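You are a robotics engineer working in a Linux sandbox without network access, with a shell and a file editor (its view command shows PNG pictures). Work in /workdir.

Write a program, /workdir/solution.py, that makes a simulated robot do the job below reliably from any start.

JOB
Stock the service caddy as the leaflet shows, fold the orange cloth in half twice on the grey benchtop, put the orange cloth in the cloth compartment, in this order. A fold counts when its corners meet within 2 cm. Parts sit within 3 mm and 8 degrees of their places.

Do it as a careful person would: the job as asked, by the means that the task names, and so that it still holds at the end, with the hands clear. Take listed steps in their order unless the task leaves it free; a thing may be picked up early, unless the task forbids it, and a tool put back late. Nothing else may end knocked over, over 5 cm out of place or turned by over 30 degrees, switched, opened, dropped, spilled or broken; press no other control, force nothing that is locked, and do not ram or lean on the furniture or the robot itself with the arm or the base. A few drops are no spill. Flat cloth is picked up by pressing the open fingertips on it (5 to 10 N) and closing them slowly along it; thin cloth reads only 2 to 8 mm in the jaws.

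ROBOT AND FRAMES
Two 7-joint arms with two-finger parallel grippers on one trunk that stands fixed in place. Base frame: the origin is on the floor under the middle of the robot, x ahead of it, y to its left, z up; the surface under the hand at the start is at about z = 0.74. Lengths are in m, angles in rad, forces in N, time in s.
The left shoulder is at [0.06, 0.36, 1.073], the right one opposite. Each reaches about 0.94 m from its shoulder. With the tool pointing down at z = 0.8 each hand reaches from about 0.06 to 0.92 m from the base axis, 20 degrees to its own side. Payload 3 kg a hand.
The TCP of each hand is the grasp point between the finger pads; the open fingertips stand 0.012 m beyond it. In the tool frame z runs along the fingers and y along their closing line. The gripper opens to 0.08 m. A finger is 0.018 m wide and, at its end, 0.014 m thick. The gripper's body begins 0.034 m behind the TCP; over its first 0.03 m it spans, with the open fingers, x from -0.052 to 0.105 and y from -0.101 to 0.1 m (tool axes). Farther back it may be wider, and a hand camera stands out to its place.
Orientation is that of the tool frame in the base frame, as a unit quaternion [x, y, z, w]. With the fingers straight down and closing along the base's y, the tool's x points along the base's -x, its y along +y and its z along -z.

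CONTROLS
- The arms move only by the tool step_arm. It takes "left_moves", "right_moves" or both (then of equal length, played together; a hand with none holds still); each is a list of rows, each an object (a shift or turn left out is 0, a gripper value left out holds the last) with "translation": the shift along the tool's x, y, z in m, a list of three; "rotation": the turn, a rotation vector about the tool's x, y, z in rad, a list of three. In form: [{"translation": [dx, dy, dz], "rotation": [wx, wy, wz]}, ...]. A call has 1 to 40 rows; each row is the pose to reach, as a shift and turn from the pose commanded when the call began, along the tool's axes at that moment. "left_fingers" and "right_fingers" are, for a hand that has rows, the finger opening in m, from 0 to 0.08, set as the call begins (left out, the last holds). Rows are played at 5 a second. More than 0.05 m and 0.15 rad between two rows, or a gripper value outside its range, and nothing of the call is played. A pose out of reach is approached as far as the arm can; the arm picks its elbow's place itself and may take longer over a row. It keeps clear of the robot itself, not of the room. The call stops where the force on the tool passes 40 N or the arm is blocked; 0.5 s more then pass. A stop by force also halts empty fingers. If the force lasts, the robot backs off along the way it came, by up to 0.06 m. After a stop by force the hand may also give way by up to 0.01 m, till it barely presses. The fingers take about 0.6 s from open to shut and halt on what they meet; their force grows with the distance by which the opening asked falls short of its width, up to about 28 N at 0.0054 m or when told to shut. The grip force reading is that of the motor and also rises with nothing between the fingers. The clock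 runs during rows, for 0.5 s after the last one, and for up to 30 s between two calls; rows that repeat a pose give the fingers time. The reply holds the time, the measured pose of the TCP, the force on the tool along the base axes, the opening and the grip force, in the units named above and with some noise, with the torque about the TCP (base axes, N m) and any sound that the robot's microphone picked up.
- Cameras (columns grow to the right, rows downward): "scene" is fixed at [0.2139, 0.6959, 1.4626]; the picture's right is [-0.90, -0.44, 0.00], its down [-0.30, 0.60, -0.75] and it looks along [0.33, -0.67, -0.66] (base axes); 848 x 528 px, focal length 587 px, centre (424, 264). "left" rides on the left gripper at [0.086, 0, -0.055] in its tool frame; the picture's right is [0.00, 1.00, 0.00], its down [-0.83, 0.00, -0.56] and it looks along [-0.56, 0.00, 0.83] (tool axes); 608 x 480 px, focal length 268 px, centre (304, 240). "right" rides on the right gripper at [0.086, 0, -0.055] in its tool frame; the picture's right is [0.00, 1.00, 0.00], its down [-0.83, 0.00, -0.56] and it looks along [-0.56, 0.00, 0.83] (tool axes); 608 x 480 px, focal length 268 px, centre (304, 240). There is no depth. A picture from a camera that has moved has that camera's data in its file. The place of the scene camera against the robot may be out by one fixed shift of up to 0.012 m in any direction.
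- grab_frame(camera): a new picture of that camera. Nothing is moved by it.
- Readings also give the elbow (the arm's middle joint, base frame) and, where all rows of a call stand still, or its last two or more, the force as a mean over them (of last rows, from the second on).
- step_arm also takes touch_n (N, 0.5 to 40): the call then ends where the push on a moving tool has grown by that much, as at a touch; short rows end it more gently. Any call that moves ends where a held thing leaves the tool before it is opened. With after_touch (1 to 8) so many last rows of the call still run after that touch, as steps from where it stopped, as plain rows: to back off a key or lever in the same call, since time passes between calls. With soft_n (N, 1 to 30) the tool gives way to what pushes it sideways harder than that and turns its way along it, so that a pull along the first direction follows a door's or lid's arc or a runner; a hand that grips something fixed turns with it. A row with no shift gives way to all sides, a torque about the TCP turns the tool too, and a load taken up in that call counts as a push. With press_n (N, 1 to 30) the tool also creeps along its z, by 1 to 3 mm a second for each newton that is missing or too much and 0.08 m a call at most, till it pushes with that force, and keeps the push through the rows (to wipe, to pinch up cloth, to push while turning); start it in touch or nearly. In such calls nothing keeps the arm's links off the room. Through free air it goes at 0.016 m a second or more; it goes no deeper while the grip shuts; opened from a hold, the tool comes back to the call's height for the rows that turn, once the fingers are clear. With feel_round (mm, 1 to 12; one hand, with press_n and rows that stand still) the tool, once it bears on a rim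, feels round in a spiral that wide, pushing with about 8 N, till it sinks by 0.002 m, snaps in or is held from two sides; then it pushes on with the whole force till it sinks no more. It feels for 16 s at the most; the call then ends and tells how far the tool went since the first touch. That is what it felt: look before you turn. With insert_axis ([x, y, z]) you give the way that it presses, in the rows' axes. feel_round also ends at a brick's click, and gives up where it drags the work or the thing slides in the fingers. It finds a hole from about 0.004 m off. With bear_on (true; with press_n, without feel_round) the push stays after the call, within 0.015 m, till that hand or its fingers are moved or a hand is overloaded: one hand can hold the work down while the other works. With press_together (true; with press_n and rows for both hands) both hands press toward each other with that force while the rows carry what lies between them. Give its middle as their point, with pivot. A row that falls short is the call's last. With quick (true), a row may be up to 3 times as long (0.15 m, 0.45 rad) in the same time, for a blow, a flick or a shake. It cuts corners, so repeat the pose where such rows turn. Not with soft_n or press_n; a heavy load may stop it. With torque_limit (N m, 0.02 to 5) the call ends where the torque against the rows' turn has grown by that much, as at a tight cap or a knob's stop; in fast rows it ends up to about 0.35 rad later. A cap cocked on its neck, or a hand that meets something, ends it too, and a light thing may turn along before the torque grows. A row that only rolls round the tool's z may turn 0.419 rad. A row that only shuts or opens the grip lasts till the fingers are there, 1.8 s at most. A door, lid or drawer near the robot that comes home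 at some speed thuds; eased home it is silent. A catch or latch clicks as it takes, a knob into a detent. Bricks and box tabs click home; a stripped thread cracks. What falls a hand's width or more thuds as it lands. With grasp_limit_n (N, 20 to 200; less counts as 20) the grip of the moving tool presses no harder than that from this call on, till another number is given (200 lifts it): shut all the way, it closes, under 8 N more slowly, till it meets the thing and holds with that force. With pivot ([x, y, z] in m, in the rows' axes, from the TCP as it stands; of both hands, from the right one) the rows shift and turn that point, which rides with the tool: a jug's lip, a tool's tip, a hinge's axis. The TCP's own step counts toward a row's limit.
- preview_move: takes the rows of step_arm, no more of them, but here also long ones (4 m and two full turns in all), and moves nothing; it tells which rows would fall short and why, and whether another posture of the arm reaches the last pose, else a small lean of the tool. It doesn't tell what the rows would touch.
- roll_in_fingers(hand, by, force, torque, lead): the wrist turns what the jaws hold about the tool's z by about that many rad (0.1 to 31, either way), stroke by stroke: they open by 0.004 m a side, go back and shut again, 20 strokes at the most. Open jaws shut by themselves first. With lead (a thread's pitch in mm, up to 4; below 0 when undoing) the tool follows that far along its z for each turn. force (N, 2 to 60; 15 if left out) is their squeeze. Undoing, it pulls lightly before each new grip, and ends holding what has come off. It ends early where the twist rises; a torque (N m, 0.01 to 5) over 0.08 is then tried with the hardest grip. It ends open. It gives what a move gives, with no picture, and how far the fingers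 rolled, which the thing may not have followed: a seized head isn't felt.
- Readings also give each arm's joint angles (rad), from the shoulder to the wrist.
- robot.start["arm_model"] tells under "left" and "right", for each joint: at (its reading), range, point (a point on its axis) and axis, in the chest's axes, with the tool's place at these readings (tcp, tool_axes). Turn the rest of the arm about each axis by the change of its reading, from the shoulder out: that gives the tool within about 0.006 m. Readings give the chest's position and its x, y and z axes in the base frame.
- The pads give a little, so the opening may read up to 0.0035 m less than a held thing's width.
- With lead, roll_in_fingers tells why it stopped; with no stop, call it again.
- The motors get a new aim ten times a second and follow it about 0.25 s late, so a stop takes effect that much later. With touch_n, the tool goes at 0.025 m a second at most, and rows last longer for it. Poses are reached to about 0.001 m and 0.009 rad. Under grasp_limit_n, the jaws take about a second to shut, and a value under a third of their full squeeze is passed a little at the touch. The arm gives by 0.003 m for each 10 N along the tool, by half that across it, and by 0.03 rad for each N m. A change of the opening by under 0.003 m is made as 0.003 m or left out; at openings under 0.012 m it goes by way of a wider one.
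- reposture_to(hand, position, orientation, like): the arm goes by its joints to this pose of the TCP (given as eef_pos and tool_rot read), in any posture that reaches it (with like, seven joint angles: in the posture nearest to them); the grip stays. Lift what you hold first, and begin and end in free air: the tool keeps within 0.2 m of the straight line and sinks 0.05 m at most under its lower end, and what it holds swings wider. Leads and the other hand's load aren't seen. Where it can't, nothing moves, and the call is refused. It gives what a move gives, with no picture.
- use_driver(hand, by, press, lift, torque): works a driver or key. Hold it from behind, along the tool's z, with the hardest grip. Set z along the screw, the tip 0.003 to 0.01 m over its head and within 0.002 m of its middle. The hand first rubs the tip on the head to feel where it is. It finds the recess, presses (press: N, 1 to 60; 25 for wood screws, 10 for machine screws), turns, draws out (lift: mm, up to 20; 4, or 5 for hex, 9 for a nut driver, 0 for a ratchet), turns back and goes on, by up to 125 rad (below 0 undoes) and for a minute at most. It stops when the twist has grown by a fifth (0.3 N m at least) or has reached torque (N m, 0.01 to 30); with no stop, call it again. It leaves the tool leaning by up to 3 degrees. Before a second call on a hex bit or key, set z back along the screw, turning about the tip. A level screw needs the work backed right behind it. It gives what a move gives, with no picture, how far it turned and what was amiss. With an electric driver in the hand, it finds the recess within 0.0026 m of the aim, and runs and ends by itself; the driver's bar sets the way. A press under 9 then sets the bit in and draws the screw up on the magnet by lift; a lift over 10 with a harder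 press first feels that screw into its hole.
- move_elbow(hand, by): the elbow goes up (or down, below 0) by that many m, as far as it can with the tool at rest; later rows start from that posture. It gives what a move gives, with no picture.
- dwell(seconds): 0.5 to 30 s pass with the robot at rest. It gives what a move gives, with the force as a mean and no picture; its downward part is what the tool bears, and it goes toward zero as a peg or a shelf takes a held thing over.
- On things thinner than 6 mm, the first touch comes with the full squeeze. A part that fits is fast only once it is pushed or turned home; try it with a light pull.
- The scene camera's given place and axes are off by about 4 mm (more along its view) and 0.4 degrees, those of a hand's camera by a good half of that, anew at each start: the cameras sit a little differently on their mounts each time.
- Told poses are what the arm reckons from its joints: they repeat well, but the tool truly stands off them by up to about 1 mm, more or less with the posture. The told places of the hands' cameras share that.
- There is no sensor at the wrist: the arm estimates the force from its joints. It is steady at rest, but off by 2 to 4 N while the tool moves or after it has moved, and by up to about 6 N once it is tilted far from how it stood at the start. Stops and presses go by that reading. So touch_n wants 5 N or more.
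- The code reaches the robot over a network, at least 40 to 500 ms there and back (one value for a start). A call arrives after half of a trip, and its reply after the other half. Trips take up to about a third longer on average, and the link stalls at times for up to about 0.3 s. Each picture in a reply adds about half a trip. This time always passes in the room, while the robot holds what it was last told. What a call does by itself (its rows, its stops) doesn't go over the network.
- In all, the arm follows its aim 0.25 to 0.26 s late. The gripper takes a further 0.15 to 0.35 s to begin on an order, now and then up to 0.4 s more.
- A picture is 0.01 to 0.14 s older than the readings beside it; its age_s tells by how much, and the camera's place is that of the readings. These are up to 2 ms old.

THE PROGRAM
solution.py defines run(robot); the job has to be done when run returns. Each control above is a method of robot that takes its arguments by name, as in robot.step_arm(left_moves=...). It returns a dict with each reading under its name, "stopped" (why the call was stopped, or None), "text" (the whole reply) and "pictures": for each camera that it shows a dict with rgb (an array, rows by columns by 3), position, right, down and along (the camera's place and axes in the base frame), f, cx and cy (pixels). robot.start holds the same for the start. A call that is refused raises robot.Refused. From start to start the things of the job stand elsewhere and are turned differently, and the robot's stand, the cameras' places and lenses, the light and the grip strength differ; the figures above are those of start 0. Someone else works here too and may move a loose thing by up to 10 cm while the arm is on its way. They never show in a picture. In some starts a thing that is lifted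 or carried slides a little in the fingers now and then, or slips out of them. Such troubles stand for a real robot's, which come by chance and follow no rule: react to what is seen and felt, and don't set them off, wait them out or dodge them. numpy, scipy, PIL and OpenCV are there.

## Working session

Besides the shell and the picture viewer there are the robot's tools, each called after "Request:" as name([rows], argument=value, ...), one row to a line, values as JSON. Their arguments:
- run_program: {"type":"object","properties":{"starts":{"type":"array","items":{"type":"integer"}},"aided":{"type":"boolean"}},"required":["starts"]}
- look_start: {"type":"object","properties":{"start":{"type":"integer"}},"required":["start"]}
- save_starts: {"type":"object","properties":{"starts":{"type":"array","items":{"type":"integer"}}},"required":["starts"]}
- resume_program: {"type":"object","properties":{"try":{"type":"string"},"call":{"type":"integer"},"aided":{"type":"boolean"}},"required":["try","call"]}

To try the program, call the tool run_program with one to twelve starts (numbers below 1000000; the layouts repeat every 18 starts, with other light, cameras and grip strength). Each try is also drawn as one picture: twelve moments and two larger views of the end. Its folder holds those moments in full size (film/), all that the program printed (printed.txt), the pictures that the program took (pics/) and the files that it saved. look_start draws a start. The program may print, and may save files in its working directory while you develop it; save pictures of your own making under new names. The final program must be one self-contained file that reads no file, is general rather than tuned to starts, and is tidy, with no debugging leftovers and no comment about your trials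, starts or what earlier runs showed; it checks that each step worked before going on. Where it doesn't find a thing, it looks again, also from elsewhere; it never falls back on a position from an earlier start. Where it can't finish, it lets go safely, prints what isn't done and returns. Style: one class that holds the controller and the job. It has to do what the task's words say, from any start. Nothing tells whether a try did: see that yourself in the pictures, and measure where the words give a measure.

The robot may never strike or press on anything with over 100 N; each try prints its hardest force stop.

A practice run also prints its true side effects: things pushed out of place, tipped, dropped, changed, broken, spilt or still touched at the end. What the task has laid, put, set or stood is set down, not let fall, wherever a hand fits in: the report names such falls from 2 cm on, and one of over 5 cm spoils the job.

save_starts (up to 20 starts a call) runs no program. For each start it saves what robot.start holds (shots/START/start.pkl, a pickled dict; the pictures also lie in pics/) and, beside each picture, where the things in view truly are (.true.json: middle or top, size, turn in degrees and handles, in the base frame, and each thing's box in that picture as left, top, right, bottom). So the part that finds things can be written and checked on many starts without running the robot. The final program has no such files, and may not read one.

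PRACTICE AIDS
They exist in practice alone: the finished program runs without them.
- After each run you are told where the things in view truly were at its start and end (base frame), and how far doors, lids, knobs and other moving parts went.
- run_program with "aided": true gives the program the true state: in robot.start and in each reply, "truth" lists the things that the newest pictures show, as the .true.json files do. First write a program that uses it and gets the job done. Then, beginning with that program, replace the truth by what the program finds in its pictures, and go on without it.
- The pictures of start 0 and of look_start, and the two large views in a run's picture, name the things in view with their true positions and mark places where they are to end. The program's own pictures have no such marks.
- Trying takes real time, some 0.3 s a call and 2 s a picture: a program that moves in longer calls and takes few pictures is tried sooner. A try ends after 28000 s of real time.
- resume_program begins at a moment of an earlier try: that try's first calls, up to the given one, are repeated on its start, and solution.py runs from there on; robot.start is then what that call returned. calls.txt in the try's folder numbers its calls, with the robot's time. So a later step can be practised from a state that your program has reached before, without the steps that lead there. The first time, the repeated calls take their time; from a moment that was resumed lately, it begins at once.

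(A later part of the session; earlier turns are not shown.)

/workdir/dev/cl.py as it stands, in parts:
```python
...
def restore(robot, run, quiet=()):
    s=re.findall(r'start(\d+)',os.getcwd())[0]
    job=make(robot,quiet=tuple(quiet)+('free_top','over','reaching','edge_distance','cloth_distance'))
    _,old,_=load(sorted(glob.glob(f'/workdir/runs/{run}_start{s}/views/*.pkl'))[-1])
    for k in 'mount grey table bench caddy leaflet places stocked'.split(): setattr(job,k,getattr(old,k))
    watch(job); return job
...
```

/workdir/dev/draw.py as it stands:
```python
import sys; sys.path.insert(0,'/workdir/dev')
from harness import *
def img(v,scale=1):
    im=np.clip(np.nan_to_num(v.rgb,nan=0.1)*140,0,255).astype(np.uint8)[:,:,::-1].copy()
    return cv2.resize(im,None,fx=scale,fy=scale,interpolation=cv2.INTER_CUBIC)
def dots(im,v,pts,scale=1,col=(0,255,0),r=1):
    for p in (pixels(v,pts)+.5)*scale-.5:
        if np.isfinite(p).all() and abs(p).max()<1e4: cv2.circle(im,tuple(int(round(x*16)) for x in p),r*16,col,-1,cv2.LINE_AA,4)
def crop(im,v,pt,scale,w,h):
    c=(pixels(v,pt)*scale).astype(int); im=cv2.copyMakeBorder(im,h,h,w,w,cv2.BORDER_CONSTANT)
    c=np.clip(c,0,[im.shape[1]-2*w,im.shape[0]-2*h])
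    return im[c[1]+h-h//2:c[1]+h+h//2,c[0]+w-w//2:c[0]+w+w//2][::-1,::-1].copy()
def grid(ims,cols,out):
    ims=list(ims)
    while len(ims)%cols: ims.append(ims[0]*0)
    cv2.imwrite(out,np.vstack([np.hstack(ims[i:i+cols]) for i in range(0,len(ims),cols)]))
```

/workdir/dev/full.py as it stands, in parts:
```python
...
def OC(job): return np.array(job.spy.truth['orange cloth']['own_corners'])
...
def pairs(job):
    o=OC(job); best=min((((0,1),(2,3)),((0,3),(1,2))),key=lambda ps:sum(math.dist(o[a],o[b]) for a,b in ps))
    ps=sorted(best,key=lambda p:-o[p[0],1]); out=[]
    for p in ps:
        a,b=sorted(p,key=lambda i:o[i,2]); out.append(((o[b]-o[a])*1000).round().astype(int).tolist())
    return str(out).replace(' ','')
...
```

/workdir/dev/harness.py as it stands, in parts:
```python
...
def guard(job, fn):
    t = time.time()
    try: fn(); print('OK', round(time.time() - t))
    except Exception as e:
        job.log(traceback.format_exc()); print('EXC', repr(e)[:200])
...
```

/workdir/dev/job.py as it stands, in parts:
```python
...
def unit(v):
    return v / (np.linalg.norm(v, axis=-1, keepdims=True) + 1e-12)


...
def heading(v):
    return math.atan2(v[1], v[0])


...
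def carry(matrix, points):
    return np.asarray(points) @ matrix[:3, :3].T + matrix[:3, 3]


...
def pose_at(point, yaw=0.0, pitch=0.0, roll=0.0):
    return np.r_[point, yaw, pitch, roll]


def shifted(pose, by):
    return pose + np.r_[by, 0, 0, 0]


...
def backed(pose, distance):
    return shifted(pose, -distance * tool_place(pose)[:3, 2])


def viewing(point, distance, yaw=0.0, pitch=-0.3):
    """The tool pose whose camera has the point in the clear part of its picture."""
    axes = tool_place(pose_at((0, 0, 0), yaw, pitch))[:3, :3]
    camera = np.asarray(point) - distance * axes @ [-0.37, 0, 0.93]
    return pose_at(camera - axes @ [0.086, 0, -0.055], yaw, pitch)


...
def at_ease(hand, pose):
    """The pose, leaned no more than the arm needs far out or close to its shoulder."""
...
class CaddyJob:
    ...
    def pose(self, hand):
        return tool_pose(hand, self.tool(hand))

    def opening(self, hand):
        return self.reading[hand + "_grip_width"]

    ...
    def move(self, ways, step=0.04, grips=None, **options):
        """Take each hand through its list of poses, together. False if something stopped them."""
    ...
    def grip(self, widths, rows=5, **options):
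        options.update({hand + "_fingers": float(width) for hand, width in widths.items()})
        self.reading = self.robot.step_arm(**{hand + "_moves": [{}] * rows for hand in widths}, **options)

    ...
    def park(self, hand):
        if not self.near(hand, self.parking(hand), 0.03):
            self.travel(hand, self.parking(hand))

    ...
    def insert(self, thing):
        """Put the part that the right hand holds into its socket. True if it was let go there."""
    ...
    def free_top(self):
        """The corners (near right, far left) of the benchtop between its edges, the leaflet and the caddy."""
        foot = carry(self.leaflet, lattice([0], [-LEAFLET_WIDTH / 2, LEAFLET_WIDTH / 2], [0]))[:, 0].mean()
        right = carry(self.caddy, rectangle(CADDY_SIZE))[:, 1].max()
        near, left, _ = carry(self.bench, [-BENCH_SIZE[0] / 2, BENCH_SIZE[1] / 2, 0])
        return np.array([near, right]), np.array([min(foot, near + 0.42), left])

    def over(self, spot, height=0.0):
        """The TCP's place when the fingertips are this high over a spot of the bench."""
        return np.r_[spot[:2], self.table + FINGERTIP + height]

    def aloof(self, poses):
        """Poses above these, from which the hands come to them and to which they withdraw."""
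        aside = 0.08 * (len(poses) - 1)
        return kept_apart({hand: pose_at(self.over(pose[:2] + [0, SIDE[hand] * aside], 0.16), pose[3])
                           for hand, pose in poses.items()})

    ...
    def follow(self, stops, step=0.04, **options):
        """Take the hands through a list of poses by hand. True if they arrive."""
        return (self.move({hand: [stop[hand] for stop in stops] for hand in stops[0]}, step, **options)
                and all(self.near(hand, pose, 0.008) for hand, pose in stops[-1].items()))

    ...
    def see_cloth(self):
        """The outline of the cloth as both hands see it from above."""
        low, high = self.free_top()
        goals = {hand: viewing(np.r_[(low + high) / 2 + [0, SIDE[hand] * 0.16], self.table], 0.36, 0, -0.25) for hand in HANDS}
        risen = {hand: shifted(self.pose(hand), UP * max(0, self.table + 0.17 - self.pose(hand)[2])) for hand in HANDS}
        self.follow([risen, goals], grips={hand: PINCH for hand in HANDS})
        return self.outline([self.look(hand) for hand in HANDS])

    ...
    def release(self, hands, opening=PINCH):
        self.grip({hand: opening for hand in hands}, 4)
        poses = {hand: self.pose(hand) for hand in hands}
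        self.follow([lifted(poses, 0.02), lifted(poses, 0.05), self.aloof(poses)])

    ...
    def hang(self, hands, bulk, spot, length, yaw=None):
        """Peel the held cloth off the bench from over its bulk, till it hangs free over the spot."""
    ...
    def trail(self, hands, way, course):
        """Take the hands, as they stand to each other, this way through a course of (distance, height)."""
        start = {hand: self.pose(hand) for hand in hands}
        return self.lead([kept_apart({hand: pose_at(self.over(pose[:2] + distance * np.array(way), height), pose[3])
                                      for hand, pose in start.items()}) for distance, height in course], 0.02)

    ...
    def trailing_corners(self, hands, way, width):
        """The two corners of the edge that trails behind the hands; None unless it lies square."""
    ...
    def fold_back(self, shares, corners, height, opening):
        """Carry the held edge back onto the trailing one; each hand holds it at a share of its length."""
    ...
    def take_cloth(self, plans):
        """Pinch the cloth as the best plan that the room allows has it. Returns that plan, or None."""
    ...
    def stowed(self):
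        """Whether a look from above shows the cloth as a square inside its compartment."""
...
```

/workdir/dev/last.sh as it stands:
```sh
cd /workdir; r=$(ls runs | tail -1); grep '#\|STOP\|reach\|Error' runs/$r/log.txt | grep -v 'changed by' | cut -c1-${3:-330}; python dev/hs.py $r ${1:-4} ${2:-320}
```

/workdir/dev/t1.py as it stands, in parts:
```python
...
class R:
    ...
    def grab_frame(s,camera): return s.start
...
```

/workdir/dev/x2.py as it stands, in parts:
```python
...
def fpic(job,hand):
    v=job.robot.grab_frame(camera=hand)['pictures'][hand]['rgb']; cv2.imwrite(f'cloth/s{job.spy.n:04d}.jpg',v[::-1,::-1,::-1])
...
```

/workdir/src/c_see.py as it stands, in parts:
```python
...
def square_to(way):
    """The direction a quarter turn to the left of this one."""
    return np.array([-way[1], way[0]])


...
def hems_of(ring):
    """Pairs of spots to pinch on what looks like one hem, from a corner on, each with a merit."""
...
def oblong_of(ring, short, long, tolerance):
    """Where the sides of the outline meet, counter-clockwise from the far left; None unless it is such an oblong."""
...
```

```bash
cd /workdir; cat dev/x1.py | head -32; cat > dev/x4.py <<'E'
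from x3 import *
from full import pairs, rel as rel2
def to_edge(job,over=.025):
    for k in range(4):
        ring=job.see_cloth(); plan=job.take_cloth(hems_of(ring)); bulk=ring.mean(0)
        low,high=job.free_top()
        spot=np.array([min(high[0]-.05,low[0]+.36),high[1]+over-CLOTH_SIDE/2])
        job.hang(HANDS,bulk,spot,.29); job.trail(HANDS,(-1,0),HALF_LAY); fpic(job,'left'); job.log('# half',OC(job).tolist())
        corners=job.trailing_corners(HANDS,(-1,0),CLOTH_SIDE)
        if corners is not None:
            job.fold_back({"left": HEM_INSET / CLOTH_SIDE, "right": 1 - HEM_INSET / CLOTH_SIDE}, corners, 0.005, PINCH)
            ring=job.see_cloth(); job.log('#F1',pairs(job),OC(job).tolist(),oblong_of(ring,.1415,.283,.02)); return
        spot[1]=0; job.hang(HANDS,job.pose('left')[:2]+[.05,-.12],spot,.29); job.trail(HANDS,(-1,0),HALF_LAY); job.trail(HANDS,(-1,0),((.04,.08),(.06,.03),(.07,.006))); job.release(HANDS)
E
cat > solution.py <<'E'
import sys
sys.path.insert(0, '/workdir/dev')
from x4 import *
def run(robot):
    job=restore(robot,'015')
    guard(job,lambda:to_edge(job))
E
```

```text
from cl import *
def hpic(job,hand):
    v=job.robot.grab_frame(camera=hand)['pictures'][hand]['rgb']
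    cv2.imwrite(f'cloth/h{job.spy.n:04d}.jpg',v[170:400,180:430,::-1])
def fold_test(job, styles, sign, dist, idx):
    """styles: hand -> (kind, release); sign -1 folds toward the robot"""
    ring=job.see_cloth(); T=job.T; u=np.array([sign,0.]); poses={}; goals={}; want={}
    for hand,(kind,rel) in styles.items():
        tc=np.array(T['own_corners'][idx[hand]][:2]); v=np.array([0,-SIDE[hand]])
        a,b,yaw,dy=dict(S1=(.017,.017,heading(u+v),1),S2=(.017,.017,heading(u+v),0),S3=(.012,.012,math.pi/2,0),S3b=(.005,.012,math.pi/2,0),S3c=(.018,.012,math.pi/2,0),S4=(.01,.025,0,0))[kind]
        yaw=wrap(yaw,-SIDE[hand]*.6,math.pi)
        poses[hand]=pose_at(job.over(tc+a*u+b*v),yaw); want[hand]=tc+dist*u
        y2=yaw+(wrap(heading(v-u)-yaw+SIDE[hand]*0*.1,SIDE[hand]*(-.1 if SIDE[hand]*yaw>0 else .1),math.pi) if dy else 0)
        goals[hand]=at_ease(hand,pose_at(job.over(want[hand]-a*u+b*v,.006),y2))
    job.move({h:[shifted(p,[0,SIDE[h]*.05,.15]),shifted(p,UP*.02)] for h,p in poses.items()},grips={h:.04 for h in poses})
    for h,p in poses.items():
        job.move({h:[shifted(p,UP*.003)]},step=.005,touch_n=10); job.grip({h:.04},3,press_n=7); job.grip({h:0},2,press_n=7)
        job.move({h:[shifted(p,[0,-SIDE[h]*.006,.006])]},step=.005); hpic(job,h)
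        job.log('#',h,styles[h],'w',job.opening(h),'tip in tool',carry(np.linalg.inv(job.tool(h)),job.spy.truth['orange cloth']['own_corners'][idx[h]]).round(3))
    share=(1-np.cos(np.linspace(0,math.pi,21)[1:]))/2
    job.move({h:[shifted(job.pose(h)+t*(g-job.pose(h)),UP*.8*dist*math.sqrt(t*(1-t))+[0,-SIDE[h]*.006*min(1,5*(1-t)),0]) for t in share] for h,g in goals.items()},.025)
    for h in poses:
        hpic(job,h); job.log('#',h,'w',job.opening(h),'held tip - want',(np.array(job.spy.truth['orange cloth']['own_corners'][idx[h]])-np.r_[want[h],.74]).round(3))
    for h,(kind,rel) in styles.items():
        p=job.pose(h)
        if rel=='open': job.grip({h:.04},4)
        if rel=='sweep': job.grip({h:.02},3); job.move({h:[shifted(p,np.r_[.03*u,0])]},step=.008)
        job.move({h:[shifted(job.pose(h),UP*.04)]},step=.015); hpic(job,h)
    job.move({h:[shifted(job.pose(h),[0,SIDE[h]*.05,.1])] for h in poses})
    job.see_cloth()
    for h in poses: job.log('#',h,styles[h],'END tip - want',(np.array(job.T['own_corners'][idx[h]])-np.r_[want[h],.74]).round(3))
```

Request:
resume_program(try="015_start5", call=204, aided=true)

```text
start 5: the program ran to its end; ended at 454 s after 21 calls; force stops 0; side effects: none; picture: runs/031_start5/film.png
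truly, at the start (base frame, m): white cleaner bottle middle [0.373, 0.054, 0.776], turned 152.0 degrees; black battery pack middle [0.698, 0.254, 0.769], turned 89.0 degrees; green screw tube middle [0.532, 0.179, 0.769], turned 71.0 degrees; brown oil bottle middle [0.423, 0.228, 0.77], turned -49.0 degrees; yellow grease pot middle [0.301, 0.086, 0.76], turned -54.0 degrees; purple fuse box middle [0.304, 0.007, 0.76], turned -100.0 degrees; blue servo tester middle [0.498, 0.258, 0.767], turned 123.0 degrees; red horn box middle [0.452, 0.111, 0.761], turned -155.0 degrees; orange cloth middle [0.389, -0.144, 0.761], its own corners [[0.489, -0.13, 0.741], [0.423, -0.193, 0.741], [0.333, -0.155, 0.743], [0.438, -0.104, 0.76]], 21% lying open; grey benchtop top [0.543, -0.125, 0.74], turned -90.0 degrees; cloth compartment top [0.396, -0.403, 0.744], turned -90.0 degrees; service caddy leaflet middle [0.698, 0.0, 0.873], turned -88.0 degrees; service caddy middle [0.455, -0.403, 0.752], turned -90.0 degrees
truly, at the end (base frame, m): white cleaner bottle middle [0.583, -0.333, 0.78], turned -149.0 degrees; black battery pack middle [0.583, -0.379, 0.773], turned 90.0 degrees; green screw tube middle [0.583, -0.427, 0.773], turned 132.0 degrees; brown oil bottle middle [0.583, -0.474, 0.774], turned 6.0 degrees; yellow grease pot middle [0.521, -0.333, 0.764], turned -46.0 degrees; purple fuse box middle [0.521, -0.379, 0.764], turned -90.0 degrees; blue servo tester middle [0.522, -0.427, 0.771], turned 90.0 degrees; red horn box middle [0.521, -0.474, 0.765], turned -90.0 degrees; orange cloth middle [0.43, 0.164, 0.742], its own corners [[0.502, 0.303, 0.74], [0.484, 0.308, 0.745], [0.496, 0.027, 0.741], [0.493, 0.027, 0.742]], 50% lying open; grey benchtop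 top [0.543, -0.125, 0.74], turned -90.0 degrees; cloth compartment top [0.396, -0.403, 0.744], turned -90.0 degrees; service caddy leaflet middle [0.698, 0.0, 0.873], turned -88.0 degrees; service caddy middle [0.455, -0.403, 0.752], turned -90.0 degrees
OK 77
```

```bash
cd /workdir; cat dev/hs.py; sh dev/last.sh 3 400 300; tail -3 runs/031_start5/calls.txt | cut -c1-150
```

```text
import sys; sys.path.insert(0,'/workdir/dev')
from draw import *
import glob
r=sys.argv[1]; n=int(sys.argv[2])
fs=sorted(glob.glob(f'/workdir/runs/{r}/cloth/*.png')+glob.glob(f'/workdir/runs/{r}/cloth/*.jpg'),key=lambda p:p[-8:-4])
ims=[cv2.imread(p) for p in fs]
ims=[cv2.resize(i[30:300,20:340] if i.shape[1]==400 else i,(int(sys.argv[3]),int(sys.argv[3])*4//5),interpolation=cv2.INTER_AREA) for i in ims]
grid(ims,n,'/tmp/a.png')
  13  441.5 # half [[0.326, 0.313, 0.891], [0.484, 0.304, 0.755], [0.487, 0.028, 0.741], [0.334, 0.047, 0.893]]
  21  453.6 #F1 [[-18,5,5],[-3,0,1]] [[0.502, 0.303, 0.74], [0.484, 0.308, 0.745], [0.496, 0.027, 0.741], [0.493, 0.027, 0.742]] [[0.5063 0.3074]
223 453.6 s step_arm
224 453.9 s grab_frame
225 454.1 s grab_frame
```

View /tmp/a.png

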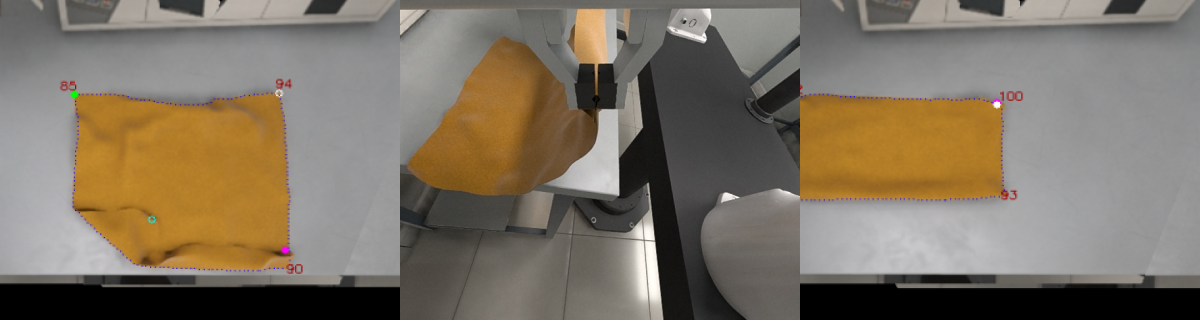

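```bash
cd /workdir; cat >> dev/x4.py <<'E'
def rpic(job,tag='s'):
    v=job.robot.grab_frame(camera='right')['pictures']['right']['rgb']; cv2.imwrite(f'cloth/s{job.spy.n:04d}.jpg',v[::-1,::-1,::-1])
def clamp_flip(job,edge=.2925,h=.025,short=.01,tilt=.4,rise=.11,gap=.003,op=.06,dip=0.0):
    hand='left'; ring=job.see_cloth(); fl,nl,nr,fr=oblong_of(ring,.1415,.283,.03)
    end,target=(fl+nl)/2,(fr+nr)/2; way=unit(target-end); yaw=heading(fl-nl)
    tip=np.r_[end[0],edge+gap,job.table+.002]; leaf=end[1]-tip[1]
    def at(p,yaw,roll): return backed(pose_at(p,yaw,0,roll),FINGERTIP)
    start=at(tip,yaw,-math.pi/2+dip)
    job.follow([{'right':viewing(np.r_[target+[0,.1],job.table+.04],.3,math.pi/2,.2)}])
    ok=job.follow([{hand:pose_at(start[:3]+[0,.1,.22],yaw,0,-.8)},{hand:shifted(start,[0,.06,.03])},{hand:shifted(start,[0,.04,0])}],grips={hand:op})
    ok=ok and job.follow([{hand:start}]*2,.01); fpic(job,hand); job.log('# at',ok,leaf,job.pose(hand),job.reading['left_joint angles'],job.reading['left_elbow'])
    job.grip({hand:0}); job.log('# w',job.opening(hand),OC(job).tolist()); fpic(job,hand)
    goal=np.r_[target-(leaf+short)*way,job.table+h]; y2=heading(fr-nr)
    stops=[]
    for a in np.linspace(0,math.pi,19)[1:]:
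        k=(1-math.cos(a))/2
        stops.append({hand:at(tip+k*(goal-tip)+UP*(rise-h/2)*math.sin(a),yaw+k*(y2-yaw),min(-math.pi/2+dip+a,tilt+.5*math.sin(a)))})
    for part in (stops[:6],stops[6:11],stops[11:15],stops[15:]+stops[-1:]):
        ok=job.follow(part,.02); rpic(job); job.log('#',ok,OC(job).tolist())
    job.grip({hand:.05},4); rpic(job); g=stops[-1][hand]
    job.follow([{hand:backed(g,.03)},{hand:shifted(backed(g,.05),UP*.08)}],.02); rpic(job)
    ring=job.see_cloth(); job.log('# END',rel2(job),OC(job).tolist(),oblong_of(ring,.14,.14,.04))
E
sed -i 's/i\[30:300,20:340\] if i.shape\[1\]==400 else i/i/' dev/hs.py
cat > solution.py <<'E'
import sys
sys.path.insert(0, '/workdir/dev')
from x4 import *
def run(robot):
    job=restore(robot,'015')
    guard(job,lambda:clamp_flip(job))
E
```

```text
(no output)
```

Request:
resume_program(try="031_start5", call=225, aided=true)

```text
start 5: the program ran to its end; ended at 481 s after 24 calls; force stops 2, the hardest at 49 N; side effects: none; picture: runs/032_start5/film.png
truly, at the start (base frame, m): white cleaner bottle middle [0.373, 0.054, 0.776], turned 152.0 degrees; black battery pack middle [0.698, 0.254, 0.769], turned 89.0 degrees; green screw tube middle [0.532, 0.179, 0.769], turned 71.0 degrees; brown oil bottle middle [0.423, 0.228, 0.77], turned -49.0 degrees; yellow grease pot middle [0.301, 0.086, 0.76], turned -54.0 degrees; purple fuse box middle [0.304, 0.007, 0.76], turned -100.0 degrees; blue servo tester middle [0.498, 0.258, 0.767], turned 123.0 degrees; red horn box middle [0.452, 0.111, 0.761], turned -155.0 degrees; orange cloth middle [0.389, -0.144, 0.761], its own corners [[0.489, -0.13, 0.741], [0.423, -0.193, 0.741], [0.333, -0.155, 0.743], [0.438, -0.104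, 0.76]], 21% lying open; grey benchtop top [0.543, -0.125, 0.74], turned -90.0 degrees; cloth compartment top [0.396, -0.403, 0.744], turned -90.0 degrees; service caddy leaflet middle [0.698, 0.0, 0.873], turned -88.0 degrees; service caddy middle [0.455, -0.403, 0.752], turned -90.0 degrees
truly, at the end (base frame, m): white cleaner bottle middle [0.583, -0.333, 0.78], turned -149.0 degrees; black battery pack middle [0.583, -0.379, 0.773], turned 90.0 degrees; green screw tube middle [0.583, -0.427, 0.773], turned 132.0 degrees; brown oil bottle middle [0.583, -0.474, 0.774], turned 6.0 degrees; yellow grease pot middle [0.521, -0.333, 0.764], turned -46.0 degrees; purple fuse box middle [0.521, -0.379, 0.764], turned -90.0 degrees; blue servo tester middle [0.522, -0.427, 0.771], turned 90.0 degrees; red horn box middle [0.521, -0.474, 0.765], turned -90.0 degrees; orange cloth middle [0.424, 0.121, 0.745], its own corners [[0.47, 0.072, 0.75], [0.461, 0.125, 0.743], [0.496, 0.027, 0.741], [0.493, 0.027, 0.742]], 32% lying open; service caddy leaflet middle [0.698, 0.0, 0.873], turned -88.0 degrees
OK 56
```

```bash
cd /workdir; sh dev/last.sh 5 340 300
```

```text
   4  459.2   . 13r r[0.4406, 0.0347, 0.9931] w0.0398 F[2.7, -2.5, -1.2]  STOP passed its limit at 49 N (the readings are f 
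   7  464.5 # at True 0.014801467857349815 [ 0.4328  0.3075  0.7425 -0.0255 -0.     -1.568 ] [-1.606, 1.492, 0.846, 2.295, 0.023, 0.944, -0.74] [0.1111, 0.6808, 1.044]
   8  467.2 # w 0.0021 [[0.501, 0.303, 0.741], [0.484, 0.308, 0.747], [0.496, 0.027, 0.741], [0.493, 0.027, 0.742]]
  11  470.5 # True [[0.494, 0.262, 0.829], [0.476, 0.249, 0.828], [0.496, 0.027, 0.741], [0.493, 0.027, 0.742]]
  12  473.1   . 10r l[0.4314, 0.1508, 0.8638] w0.0021 F[0.7, -0.8, 0.0]   ['left hand out of reach, approa:row 8 (row 8: the arm would meet the other arm; short by 0.004 m and 0.035 rad)']
  13  473.1 # False [[0.492, 0.117, 0.845], [0.473, 0.138, 0.849], [0.496, 0.027, 0.741], [0.493, 0.027, 0.742]]
  14  474.1   . 7r l[0.4311, 0.1509, 0.8634] w0.0021 F[0.1, -0.3, -0.3]   ['left hand out of reach, approa:row 1 (row 1: the arm would meet the other arm; short by 0.017 m and 0.122 rad)']
  15  474.1 # False [[0.492, 0.117, 0.845], [0.473, 0.138, 0.849], [0.496, 0.027, 0.741], [0.493, 0.027, 0.742]]
  16  475.2   . 9r l[0.4312, 0.1509, 0.8635] w0.0021 F[0.0, -0.4, -0.3]   ['left hand out of reach, approa:row 1 (row 1: the arm would meet the other arm; short by 0.02 m and 0.07 rad)']
  17  475.2 # False [[0.492, 0.117, 0.845], [0.473, 0.138, 0.849], [0.496, 0.027, 0.741], [0.493, 0.027, 0.742]]
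  20  478.5   . 12r l[0.4312, 0.1506, 0.8633] w0.0497 F[1.3, -1.4, 0.8]   ['left hand out of reach, approa:row 1 (row 1: the arm would meet the other arm; short by 0.019 m and 0.035 rad)']
  22  480.1   . 15r l[0.4285, 0.157, 0.9041] w0.0396 F[0.4, 0.0, 0.5] r[0.4393, 0.0349, 1.0034] w0.0398 F[1.3, 0.9, -0.3] {'left_fingers': 0.04, 'right_fingers': 0.04} STOP passed its limit at 40 N (the readings are f 
  24  480.1 # END [[-3,0,1],[-35,98,2],[-26,45,9]] d104/104 [[0.47, 0.072, 0.75], [0.461, 0.125, 0.743], [0.496, 0.027, 0.741], [0.493, 0.027, 0.742]] None
```

View /tmp/a.png

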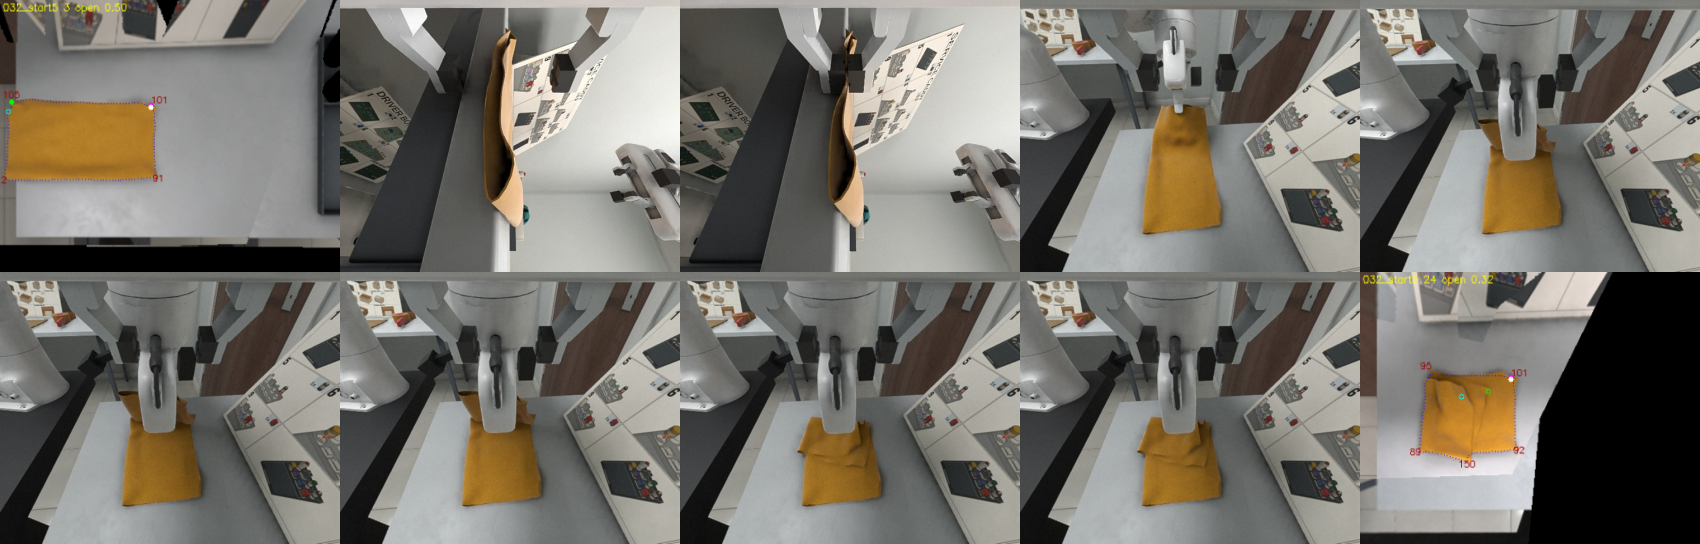

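```bash
cd /workdir; python - <<'E'
s=open('dev/x4.py').read()
s=s.replace("job.follow([{'right':viewing(np.r_[target+[0,.1],job.table+.04],.3,math.pi/2,.2)}])","job.follow([{'right':pose_at((.43,-.33,.92),math.pi/2,.4)}])")
s=s.replace("v[::-1,::-1,::-1])\ndef clamp","cv2.resize(v[::-1,::-1,::-1][120:330,170:430],None,fx=2,fy=2,interpolation=cv2.INTER_CUBIC))\ndef clamp")
open('dev/x4.py','w').write(s)
E
```

```text
(no output)
```

Request:
resume_program(try="031_start5", call=225, aided=true)

```text
start 5: the program ran to its end; ended at 487 s after 24 calls; force stops 0; side effects: none; picture: runs/033_start5/film.png
truly, at the start (base frame, m): white cleaner bottle middle [0.373, 0.054, 0.776], turned 152.0 degrees; black battery pack middle [0.698, 0.254, 0.769], turned 89.0 degrees; green screw tube middle [0.532, 0.179, 0.769], turned 71.0 degrees; brown oil bottle middle [0.423, 0.228, 0.77], turned -49.0 degrees; yellow grease pot middle [0.301, 0.086, 0.76], turned -54.0 degrees; purple fuse box middle [0.304, 0.007, 0.76], turned -100.0 degrees; blue servo tester middle [0.498, 0.258, 0.767], turned 123.0 degrees; red horn box middle [0.452, 0.111, 0.761], turned -155.0 degrees; orange cloth middle [0.389, -0.144, 0.761], its own corners [[0.489, -0.13, 0.741], [0.423, -0.193, 0.741], [0.333, -0.155, 0.743], [0.438, -0.104, 0.76]], 21% lying open; grey benchtop top [0.543, -0.125, 0.74], turned -90.0 degrees; cloth compartment top [0.396, -0.403, 0.744], turned -90.0 degrees; service caddy leaflet middle [0.698, 0.0, 0.873], turned -88.0 degrees; service caddy middle [0.455, -0.403, 0.752], turned -90.0 degrees
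truly, at the end (base frame, m): white cleaner bottle middle [0.583, -0.333, 0.78], turned -149.0 degrees; black battery pack middle [0.583, -0.379, 0.773], turned 90.0 degrees; green screw tube middle [0.583, -0.427, 0.773], turned 132.0 degrees; brown oil bottle middle [0.583, -0.474, 0.774], turned 6.0 degrees; yellow grease pot middle [0.521, -0.333, 0.764], turned -46.0 degrees; purple fuse box middle [0.521, -0.379, 0.764], turned -90.0 degrees; blue servo tester middle [0.522, -0.427, 0.771], turned 90.0 degrees; red horn box middle [0.521, -0.474, 0.765], turned -90.0 degrees; orange cloth middle [0.428, 0.086, 0.746], its own corners [[0.463, 0.016, 0.743], [0.478, 0.032, 0.745], [0.496, 0.027, 0.741], [0.493, 0.026, 0.742]], 24% lying open; grey benchtop top [0.543, -0.125, 0.74], turned -90.0 degrees; cloth compartment top [0.396, -0.403, 0.744], turned -90.0 degrees; service caddy leaflet middle [0.698, 0.0, 0.873], turned -88.0 degrees; service caddy middle [0.455, -0.403, 0.752], turned -90.0 degrees
OK 95
```

```bash
cd /workdir; sh dev/last.sh 5 340 300
```

```text
   7  464.3 # at True 0.014719146553317852 [ 0.4327  0.3078  0.7429 -0.0269 -0.0014 -1.5708] [-1.616, 1.504, 0.85, 2.295, 0.002, 0.944, -0.724] [0.107, 0.6811, 1.0402]
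   8  466.8 # w 0.0021 [[0.501, 0.303, 0.741], [0.484, 0.308, 0.747], [0.496, 0.027, 0.741], [0.493, 0.027, 0.742]]
  11  470.2 # True [[0.496, 0.261, 0.83], [0.477, 0.249, 0.827], [0.496, 0.027, 0.741], [0.493, 0.027, 0.742]]
  13  473.2 # True [[0.473, 0.082, 0.825], [0.465, 0.106, 0.84], [0.496, 0.027, 0.741], [0.493, 0.027, 0.742]]
  15  475.3 # True [[0.47, 0.021, 0.774], [0.461, 0.037, 0.795], [0.496, 0.027, 0.741], [0.493, 0.027, 0.742]]
  17  477.0 # True [[0.462, 0.016, 0.743], [0.475, 0.03, 0.762], [0.496, 0.027, 0.741], [0.493, 0.026, 0.742]]
  24  486.2 # END [[-3,-1,1],[-33,-11,2],[-18,5,4]] d35/35 [[0.463, 0.016, 0.743], [0.478, 0.032, 0.745], [0.496, 0.027, 0.741], [0.493, 0.026, 0.742]] [[0.5013 0.1654]
```

View /tmp/a.png

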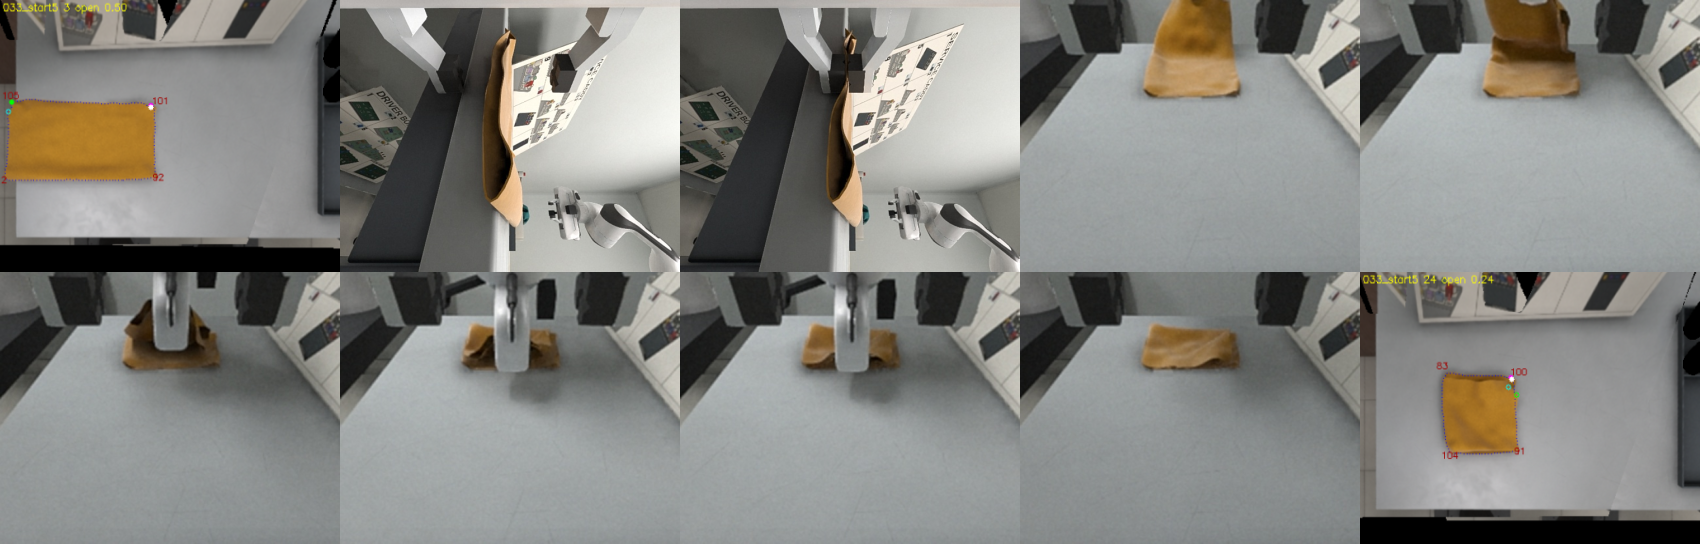

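```bash
cd /workdir; cat >> dev/x4.py <<'E'
def clamp_flip2(job,edge=.2925,share=.45,course=(),gap=.003,op=.06,relop=.05):
    """course: (distance of the fingertips before the target edge less the leaf, height, roll)"""
    hand='left'; ring=job.see_cloth(); fl,nl,nr,fr=oblong_of(ring,.1415,.283,.03)
    end,target=fl+share*(nl-fl),fr+share*(nr-fr); way=unit(target-end); yaw=heading(fl-nl); y2=heading(fr-nr)
    tip=np.r_[end[0],edge+gap,job.table+.002]; leaf=end[1]-tip[1]; span=math.dist(end,target)-2*leaf
    def at(p,yaw,roll): return backed(pose_at(p,yaw,0,roll),FINGERTIP)
    start=at(tip,yaw,-math.pi/2)
    job.follow([{'right':pose_at((.43,-.27,.92),math.pi/2,.2)}])
    ok=job.follow([{hand:pose_at(start[:3]+[0,.1,.22],yaw,0,-.8)},{hand:shifted(start,[0,.06,.03])},{hand:shifted(start,[0,.04,0])}],grips={hand:op})
    ok=ok and job.follow([{hand:start}]*2,.01)
    job.grip({hand:0})
    pts=[(span-span/2*(1-math.cos(a)),.45*span*math.sin(a),-math.pi/2+a) for a in np.linspace(0,1.3,8)[1:]]+list(course)
    stops=[{hand:at(np.r_[target-(leaf+d)*way,job.table+h],y2+(yaw-y2)*d/span,r)} for d,h,r in pts]
    for part in (stops[:8],stops[8:9],stops[9:]+stops[-1:]):
        ok=job.follow(part,.02); rpic(job); job.log('#',ok,OC(job)[:2].tolist())
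    job.grip({hand:relop},4); g=stops[-1][hand]
    job.follow([{hand:backed(g,.03)},{hand:shifted(backed(g,.05),UP*.08)}],.02); rpic(job)
    ring=job.see_cloth(); job.log('# END',rel2(job),OC(job).tolist())
E
cat > solution.py <<'E'
import sys
sys.path.insert(0, '/workdir/dev')
from x4 import *
def run(robot):
    job=restore(robot,'015')
    guard(job,lambda:clamp_flip2(job,share=.4,course=((.11,.105,0),(.06,.065,.1),(.03,.04,.2),(.012,.022,.3))))
E
```

```text
(no output)
```

Request:
resume_program(try="031_start5", call=225, aided=true)

```text
start 5: the program ran to its end; ended at 483 s after 19 calls; force stops 0; side effects: none; picture: runs/034_start5/film.png
truly, at the start (base frame, m): white cleaner bottle middle [0.373, 0.054, 0.776], turned 152.0 degrees; black battery pack middle [0.698, 0.254, 0.769], turned 89.0 degrees; green screw tube middle [0.532, 0.179, 0.769], turned 71.0 degrees; brown oil bottle middle [0.423, 0.228, 0.77], turned -49.0 degrees; yellow grease pot middle [0.301, 0.086, 0.76], turned -54.0 degrees; purple fuse box middle [0.304, 0.007, 0.76], turned -100.0 degrees; blue servo tester middle [0.498, 0.258, 0.767], turned 123.0 degrees; red horn box middle [0.452, 0.111, 0.761], turned -155.0 degrees; orange cloth middle [0.389, -0.144, 0.761], its own corners [[0.489, -0.13, 0.741], [0.423, -0.193, 0.741], [0.333, -0.155, 0.743], [0.438, -0.104, 0.76]], 21% lying open; grey benchtop top [0.543, -0.125, 0.74], turned -90.0 degrees; cloth compartment top [0.396, -0.403, 0.744], turned -90.0 degrees; service caddy leaflet middle [0.698, 0.0, 0.873], turned -88.0 degrees; service caddy middle [0.455, -0.403, 0.752], turned -90.0 degrees
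truly, at the end (base frame, m): white cleaner bottle middle [0.583, -0.333, 0.78], turned -149.0 degrees; black battery pack middle [0.583, -0.379, 0.773], turned 90.0 degrees; green screw tube middle [0.583, -0.427, 0.773], turned 132.0 degrees; brown oil bottle middle [0.583, -0.474, 0.774], turned 6.0 degrees; yellow grease pot middle [0.521, -0.333, 0.764], turned -46.0 degrees; purple fuse box middle [0.521, -0.379, 0.764], turned -90.0 degrees; blue servo tester middle [0.522, -0.427, 0.771], turned 90.0 degrees; red horn box middle [0.521, -0.474, 0.765], turned -90.0 degrees; orange cloth middle [0.429, 0.089, 0.746], its own corners [[0.501, 0.03, 0.757], [0.483, 0.024, 0.747], [0.496, 0.025, 0.741], [0.492, 0.02, 0.741]], 25% lying open; grey benchtop top [0.543, -0.125, 0.74], turned -90.0 degrees; cloth compartment top [0.396, -0.403, 0.744], turned -90.0 degrees; service caddy leaflet middle [0.698, 0.0, 0.873], turned -88.0 degrees; service caddy middle [0.455, -0.403, 0.752], turned -90.0 degrees
OK 62
```

```bash
cd /workdir; sh dev/last.sh 6 290 300
```

```text
   9  470.4 # True [[0.503, 0.136, 0.848], [0.481, 0.136, 0.854]]
  11  472.1 # True [[0.502, 0.089, 0.806], [0.479, 0.085, 0.814]]
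  13  474.0 # True [[0.501, 0.036, 0.766], [0.479, 0.035, 0.771]]
  19  482.0 # END [[4,5,0],[-9,4,6],[9,10,16]] d19/21 [[0.501, 0.03, 0.757], [0.483, 0.024, 0.747], [0.496, 0.025, 0.741], [0.492, 0.02, 0.741]]
```

View /tmp/a.png

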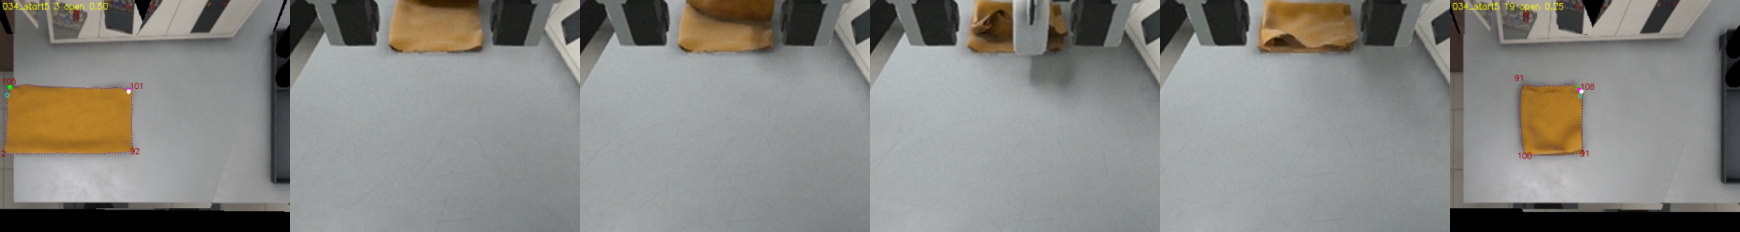

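```bash
cd /workdir; tail -1 runs/034_start5/calls.txt; cat >> dev/x4.py <<'E'
def stow2(job,op=.07,inset=.024,press=5,final=.75*math.pi,lay=None,relop=.05,hover=None):
    hand='right'; ring=job.see_cloth(); c=oblong_of(ring,.1415,.1415,.03); middle=c.mean(0); outward=unit(c[3]-middle)
    job.log('# before',rel2(job),c[3],OC(job).mean(0))
    spot=c[3]-inset*outward; pose=at_ease(hand,pose_at(job.over(spot),heading(outward))); job.park('left')
    job.follow([job.aloof({hand:pose}),{hand:shifted(pose,UP*.03)}],grips={hand:op})
    job.move({hand:[shifted(pose,UP*.002)]},.005,touch_n=10); job.grip({hand:op},3,press_n=press); fpic(job,hand); z=job.pose(hand)[2]
    if hover is None: job.grip({hand:0},2,press_n=press)
    else:
        job.move({hand:[shifted(job.pose(hand),UP*hover)]*2}); job.grip({hand:0},5,grasp_limit_n=20)
    job.log('# w',job.opening(hand),z,job.pose(hand)[2],job.reading['stopped'],rel2(job)); fpic(job,hand)
    if job.reading['stopped']: job.grip({hand:0})
    way=np.array([math.cos(final),math.sin(final)])
    goal=carry(job.caddy,np.r_[COMPARTMENT_MIDDLE,0])[:2]+math.dist(spot,middle)*way
    rise=[pose_at(job.over(spot+k*(middle-spot),h),heading(outward)) for k,h in ((0,.02),(.3,.06),(.7,.13),(1,.22),(1,.22))]
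    descent=[pose_at(job.over(goal-b*way,h),final) for b,h in lay or TUNE.lay]
    job.follow([{hand:at_ease(hand,p)} for p in rise],.025); fpic(job,hand); job.log('# hung',rel2(job))
    job.follow([{hand:at_ease(hand,p)} for p in descent[:3]],.025); fpic(job,hand)
    job.follow([{hand:at_ease(hand,p)} for p in descent[3:]],.015); fpic(job,hand); job.log('# down',rel2(job))
    job.release([hand],relop); r=job.stowed(); fpic(job,hand); T=job.spy.truth['orange cloth']
    job.log('# END',r,rel2(job),OC(job).tolist(),(carry(np.linalg.inv(job.caddy),np.array(T['corners']))[:,:2]-COMPARTMENT_MIDDLE).round(3).tolist(),T['top_z'])
E
cat > solution.py <<'E'
import sys
sys.path.insert(0, '/workdir/dev')
from x4 import *
def run(robot):
    job=restore(robot,'015')
    guard(job,lambda:stow2(job))
E
```

```text
244 482.4 s grab_frame
```

Request:
resume_program(try="034_start5", call=244, aided=true)

```text
start 5: the program ran to its end; ended at 522 s after 22 calls; force stops 0; side effects: none; picture: runs/035_start5/film.png
truly, at the start (base frame, m): white cleaner bottle middle [0.373, 0.054, 0.776], turned 152.0 degrees; black battery pack middle [0.698, 0.254, 0.769], turned 89.0 degrees; green screw tube middle [0.532, 0.179, 0.769], turned 71.0 degrees; brown oil bottle middle [0.423, 0.228, 0.77], turned -49.0 degrees; yellow grease pot middle [0.301, 0.086, 0.76], turned -54.0 degrees; purple fuse box middle [0.304, 0.007, 0.76], turned -100.0 degrees; blue servo tester middle [0.498, 0.258, 0.767], turned 123.0 degrees; red horn box middle [0.452, 0.111, 0.761], turned -155.0 degrees; orange cloth middle [0.389, -0.144, 0.761], its own corners [[0.489, -0.13, 0.741], [0.423, -0.193, 0.741], [0.333, -0.155, 0.743], [0.438, -0.104, 0.76]], 21%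 lying open; grey benchtop top [0.543, -0.125, 0.74], turned -90.0 degrees; cloth compartment top [0.396, -0.403, 0.744], turned -90.0 degrees; service caddy leaflet middle [0.698, 0.0, 0.873], turned -88.0 degrees; service caddy middle [0.455, -0.403, 0.752], turned -90.0 degrees
truly, at the end (base frame, m): white cleaner bottle middle [0.583, -0.333, 0.78], turned -149.0 degrees; black battery pack middle [0.583, -0.379, 0.773], turned 90.0 degrees; green screw tube middle [0.583, -0.427, 0.773], turned 132.0 degrees; brown oil bottle middle [0.583, -0.474, 0.774], turned 6.0 degrees; yellow grease pot middle [0.521, -0.333, 0.764], turned -46.0 degrees; purple fuse box middle [0.521, -0.379, 0.764], turned -90.0 degrees; blue servo tester middle [0.522, -0.427, 0.771], turned 90.0 degrees; red horn box middle [0.521, -0.474, 0.765], turned -90.0 degrees; orange cloth middle [0.4, -0.4, 0.755], its own corners [[0.337, -0.348, 0.769], [0.354, -0.336, 0.765], [0.338, -0.351, 0.745], [0.339, -0.325, 0.745]], 21% lying open; grey benchtop top [0.543, -0.125, 0.74], turned -90.0 degrees; cloth compartment top [0.396, -0.403, 0.744], turned -90.0 degrees; service caddy middle [0.455, -0.403, 0.752], turned -90.0 degrees; white basket middle [0.465, -0.78, 0.78], turned 0.0 degrees
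OK 115
```

```bash
cd /workdir; sh dev/last.sh 4 400 300
```

```text
   3  483.5 # before [[4,5,0],[-9,4,6],[9,10,16]] d19/21 [0.5067 0.0183] [0.493  0.0248 0.7465]
   9  496.8 # w 0.003 0.7525 0.7524 None [[13,-10,9],[-3,0,26],[-2,1,31]] d19/31
  12  500.2 # hung [[13,-10,8],[-7,5,27],[-2,1,30]] d25/31
  17  512.0 # down [[-11,14,9],[13,3,20],[11,-3,29]] d28/34
  22  521.4 # END False [[-1,-26,0],[15,-11,20],[-2,-23,24]] d26/33 [[0.337, -0.348, 0.769], [0.354, -0.336, 0.765], [0.338, -0.351, 0.745], [0.339, -0.325, 0.745]] [[-0.057, 0.077], [-0.057, -0.059], [0.09, -0.048], [0.058, 0.067]] 0.775
```

View /tmp/a.png

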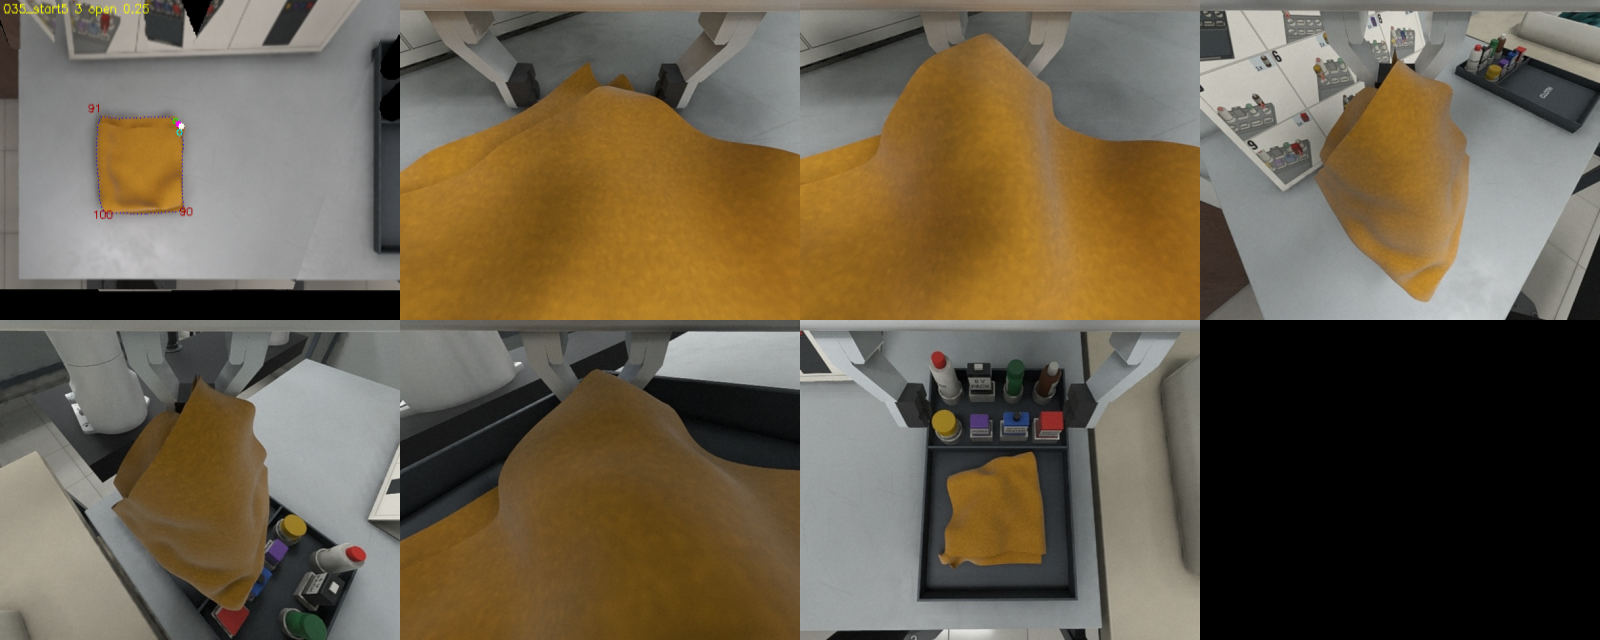

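```bash
cd /workdir; cat >> dev/x4.py <<'E'
def stow3(job,op=.04,inner=.03,press=6,roll=0.,share=.5,lay=((.135,.17,0),(.135,.17,0),(.13,.135,0),(.09,.1,.1),(.045,.06,.2),(.015,.025,.3),(.012,.012,.3)),relop=.04,dw=.006):
    hand='right'; ring=job.see_cloth(); c=oblong_of(ring,.1415,.1415,.03); middle=c.mean(0)
    job.log('# before',rel2(job)); way=square_to(unit(c[1]-c[0])); edge=c[0]+share*(c[1]-c[0]); edge=ring[np.argmin(np.linalg.norm(ring-edge,axis=1))]
    yaw=heading(c[0]-c[1]); pose=pose_at(job.over(edge+(inner-op/2)*way),yaw,0,-roll); job.park('left')
    job.follow([job.aloof({hand:pose}),{hand:shifted(pose,UP*.03)}],grips={hand:op})
    job.move({hand:[shifted(pose,UP*.004)]},.005,touch_n=10); job.grip({hand:op},3,press_n=press); fpic(job,hand); z=job.pose(hand)[2]
    for w in list(np.arange(op-dw,.0115,-dw))+[0]:
        p=pose.copy(); p[:3]=np.r_[edge+(inner-max(w,.006)/2)*way,job.pose(hand)[2]]
        job.move({hand:[p,p]},grips={hand:w},press_n=press)
    job.grip({hand:0},3)
    job.log('# w',job.opening(hand),z,job.pose(hand)[2],job.reading['stopped'],rel2(job)); fpic(job,hand)
    spot=job.pose(hand)[:2]
    goal=carry(job.caddy,np.r_[COMPARTMENT_MIDDLE,0])[:2]+[.07-share*.14,.045]
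    rise=[pose_at(job.over(spot+k*way,h),yaw) for k,h in ((0,.015),(.02,.05),(.06,.1),(.09,.14),(.09,.19),(.09,.19))]
    descent=[pose_at(job.over(goal-[0,b],h),0,0,-r) for b,h,r in lay]
    job.follow([{hand:at_ease(hand,p)} for p in rise],.02); fpic(job,hand); job.log('# hung',rel2(job))
    job.follow([{hand:at_ease(hand,p)} for p in descent[:2]],.025); fpic(job,hand)
    job.follow([{hand:at_ease(hand,p)} for p in descent[2:]],.015); fpic(job,hand); job.log('# down',rel2(job))
    job.release([hand],relop); r=job.stowed(); fpic(job,hand); T=job.spy.truth['orange cloth']
    job.log('# END',r,rel2(job),(carry(np.linalg.inv(job.caddy),np.array(T['corners']))[:,:2]-COMPARTMENT_MIDDLE).round(3).tolist(),T['top_z'])
E
sed -i 's/stow2(job)/stow3(job)/' solution.py
```

```text
(no output)
```

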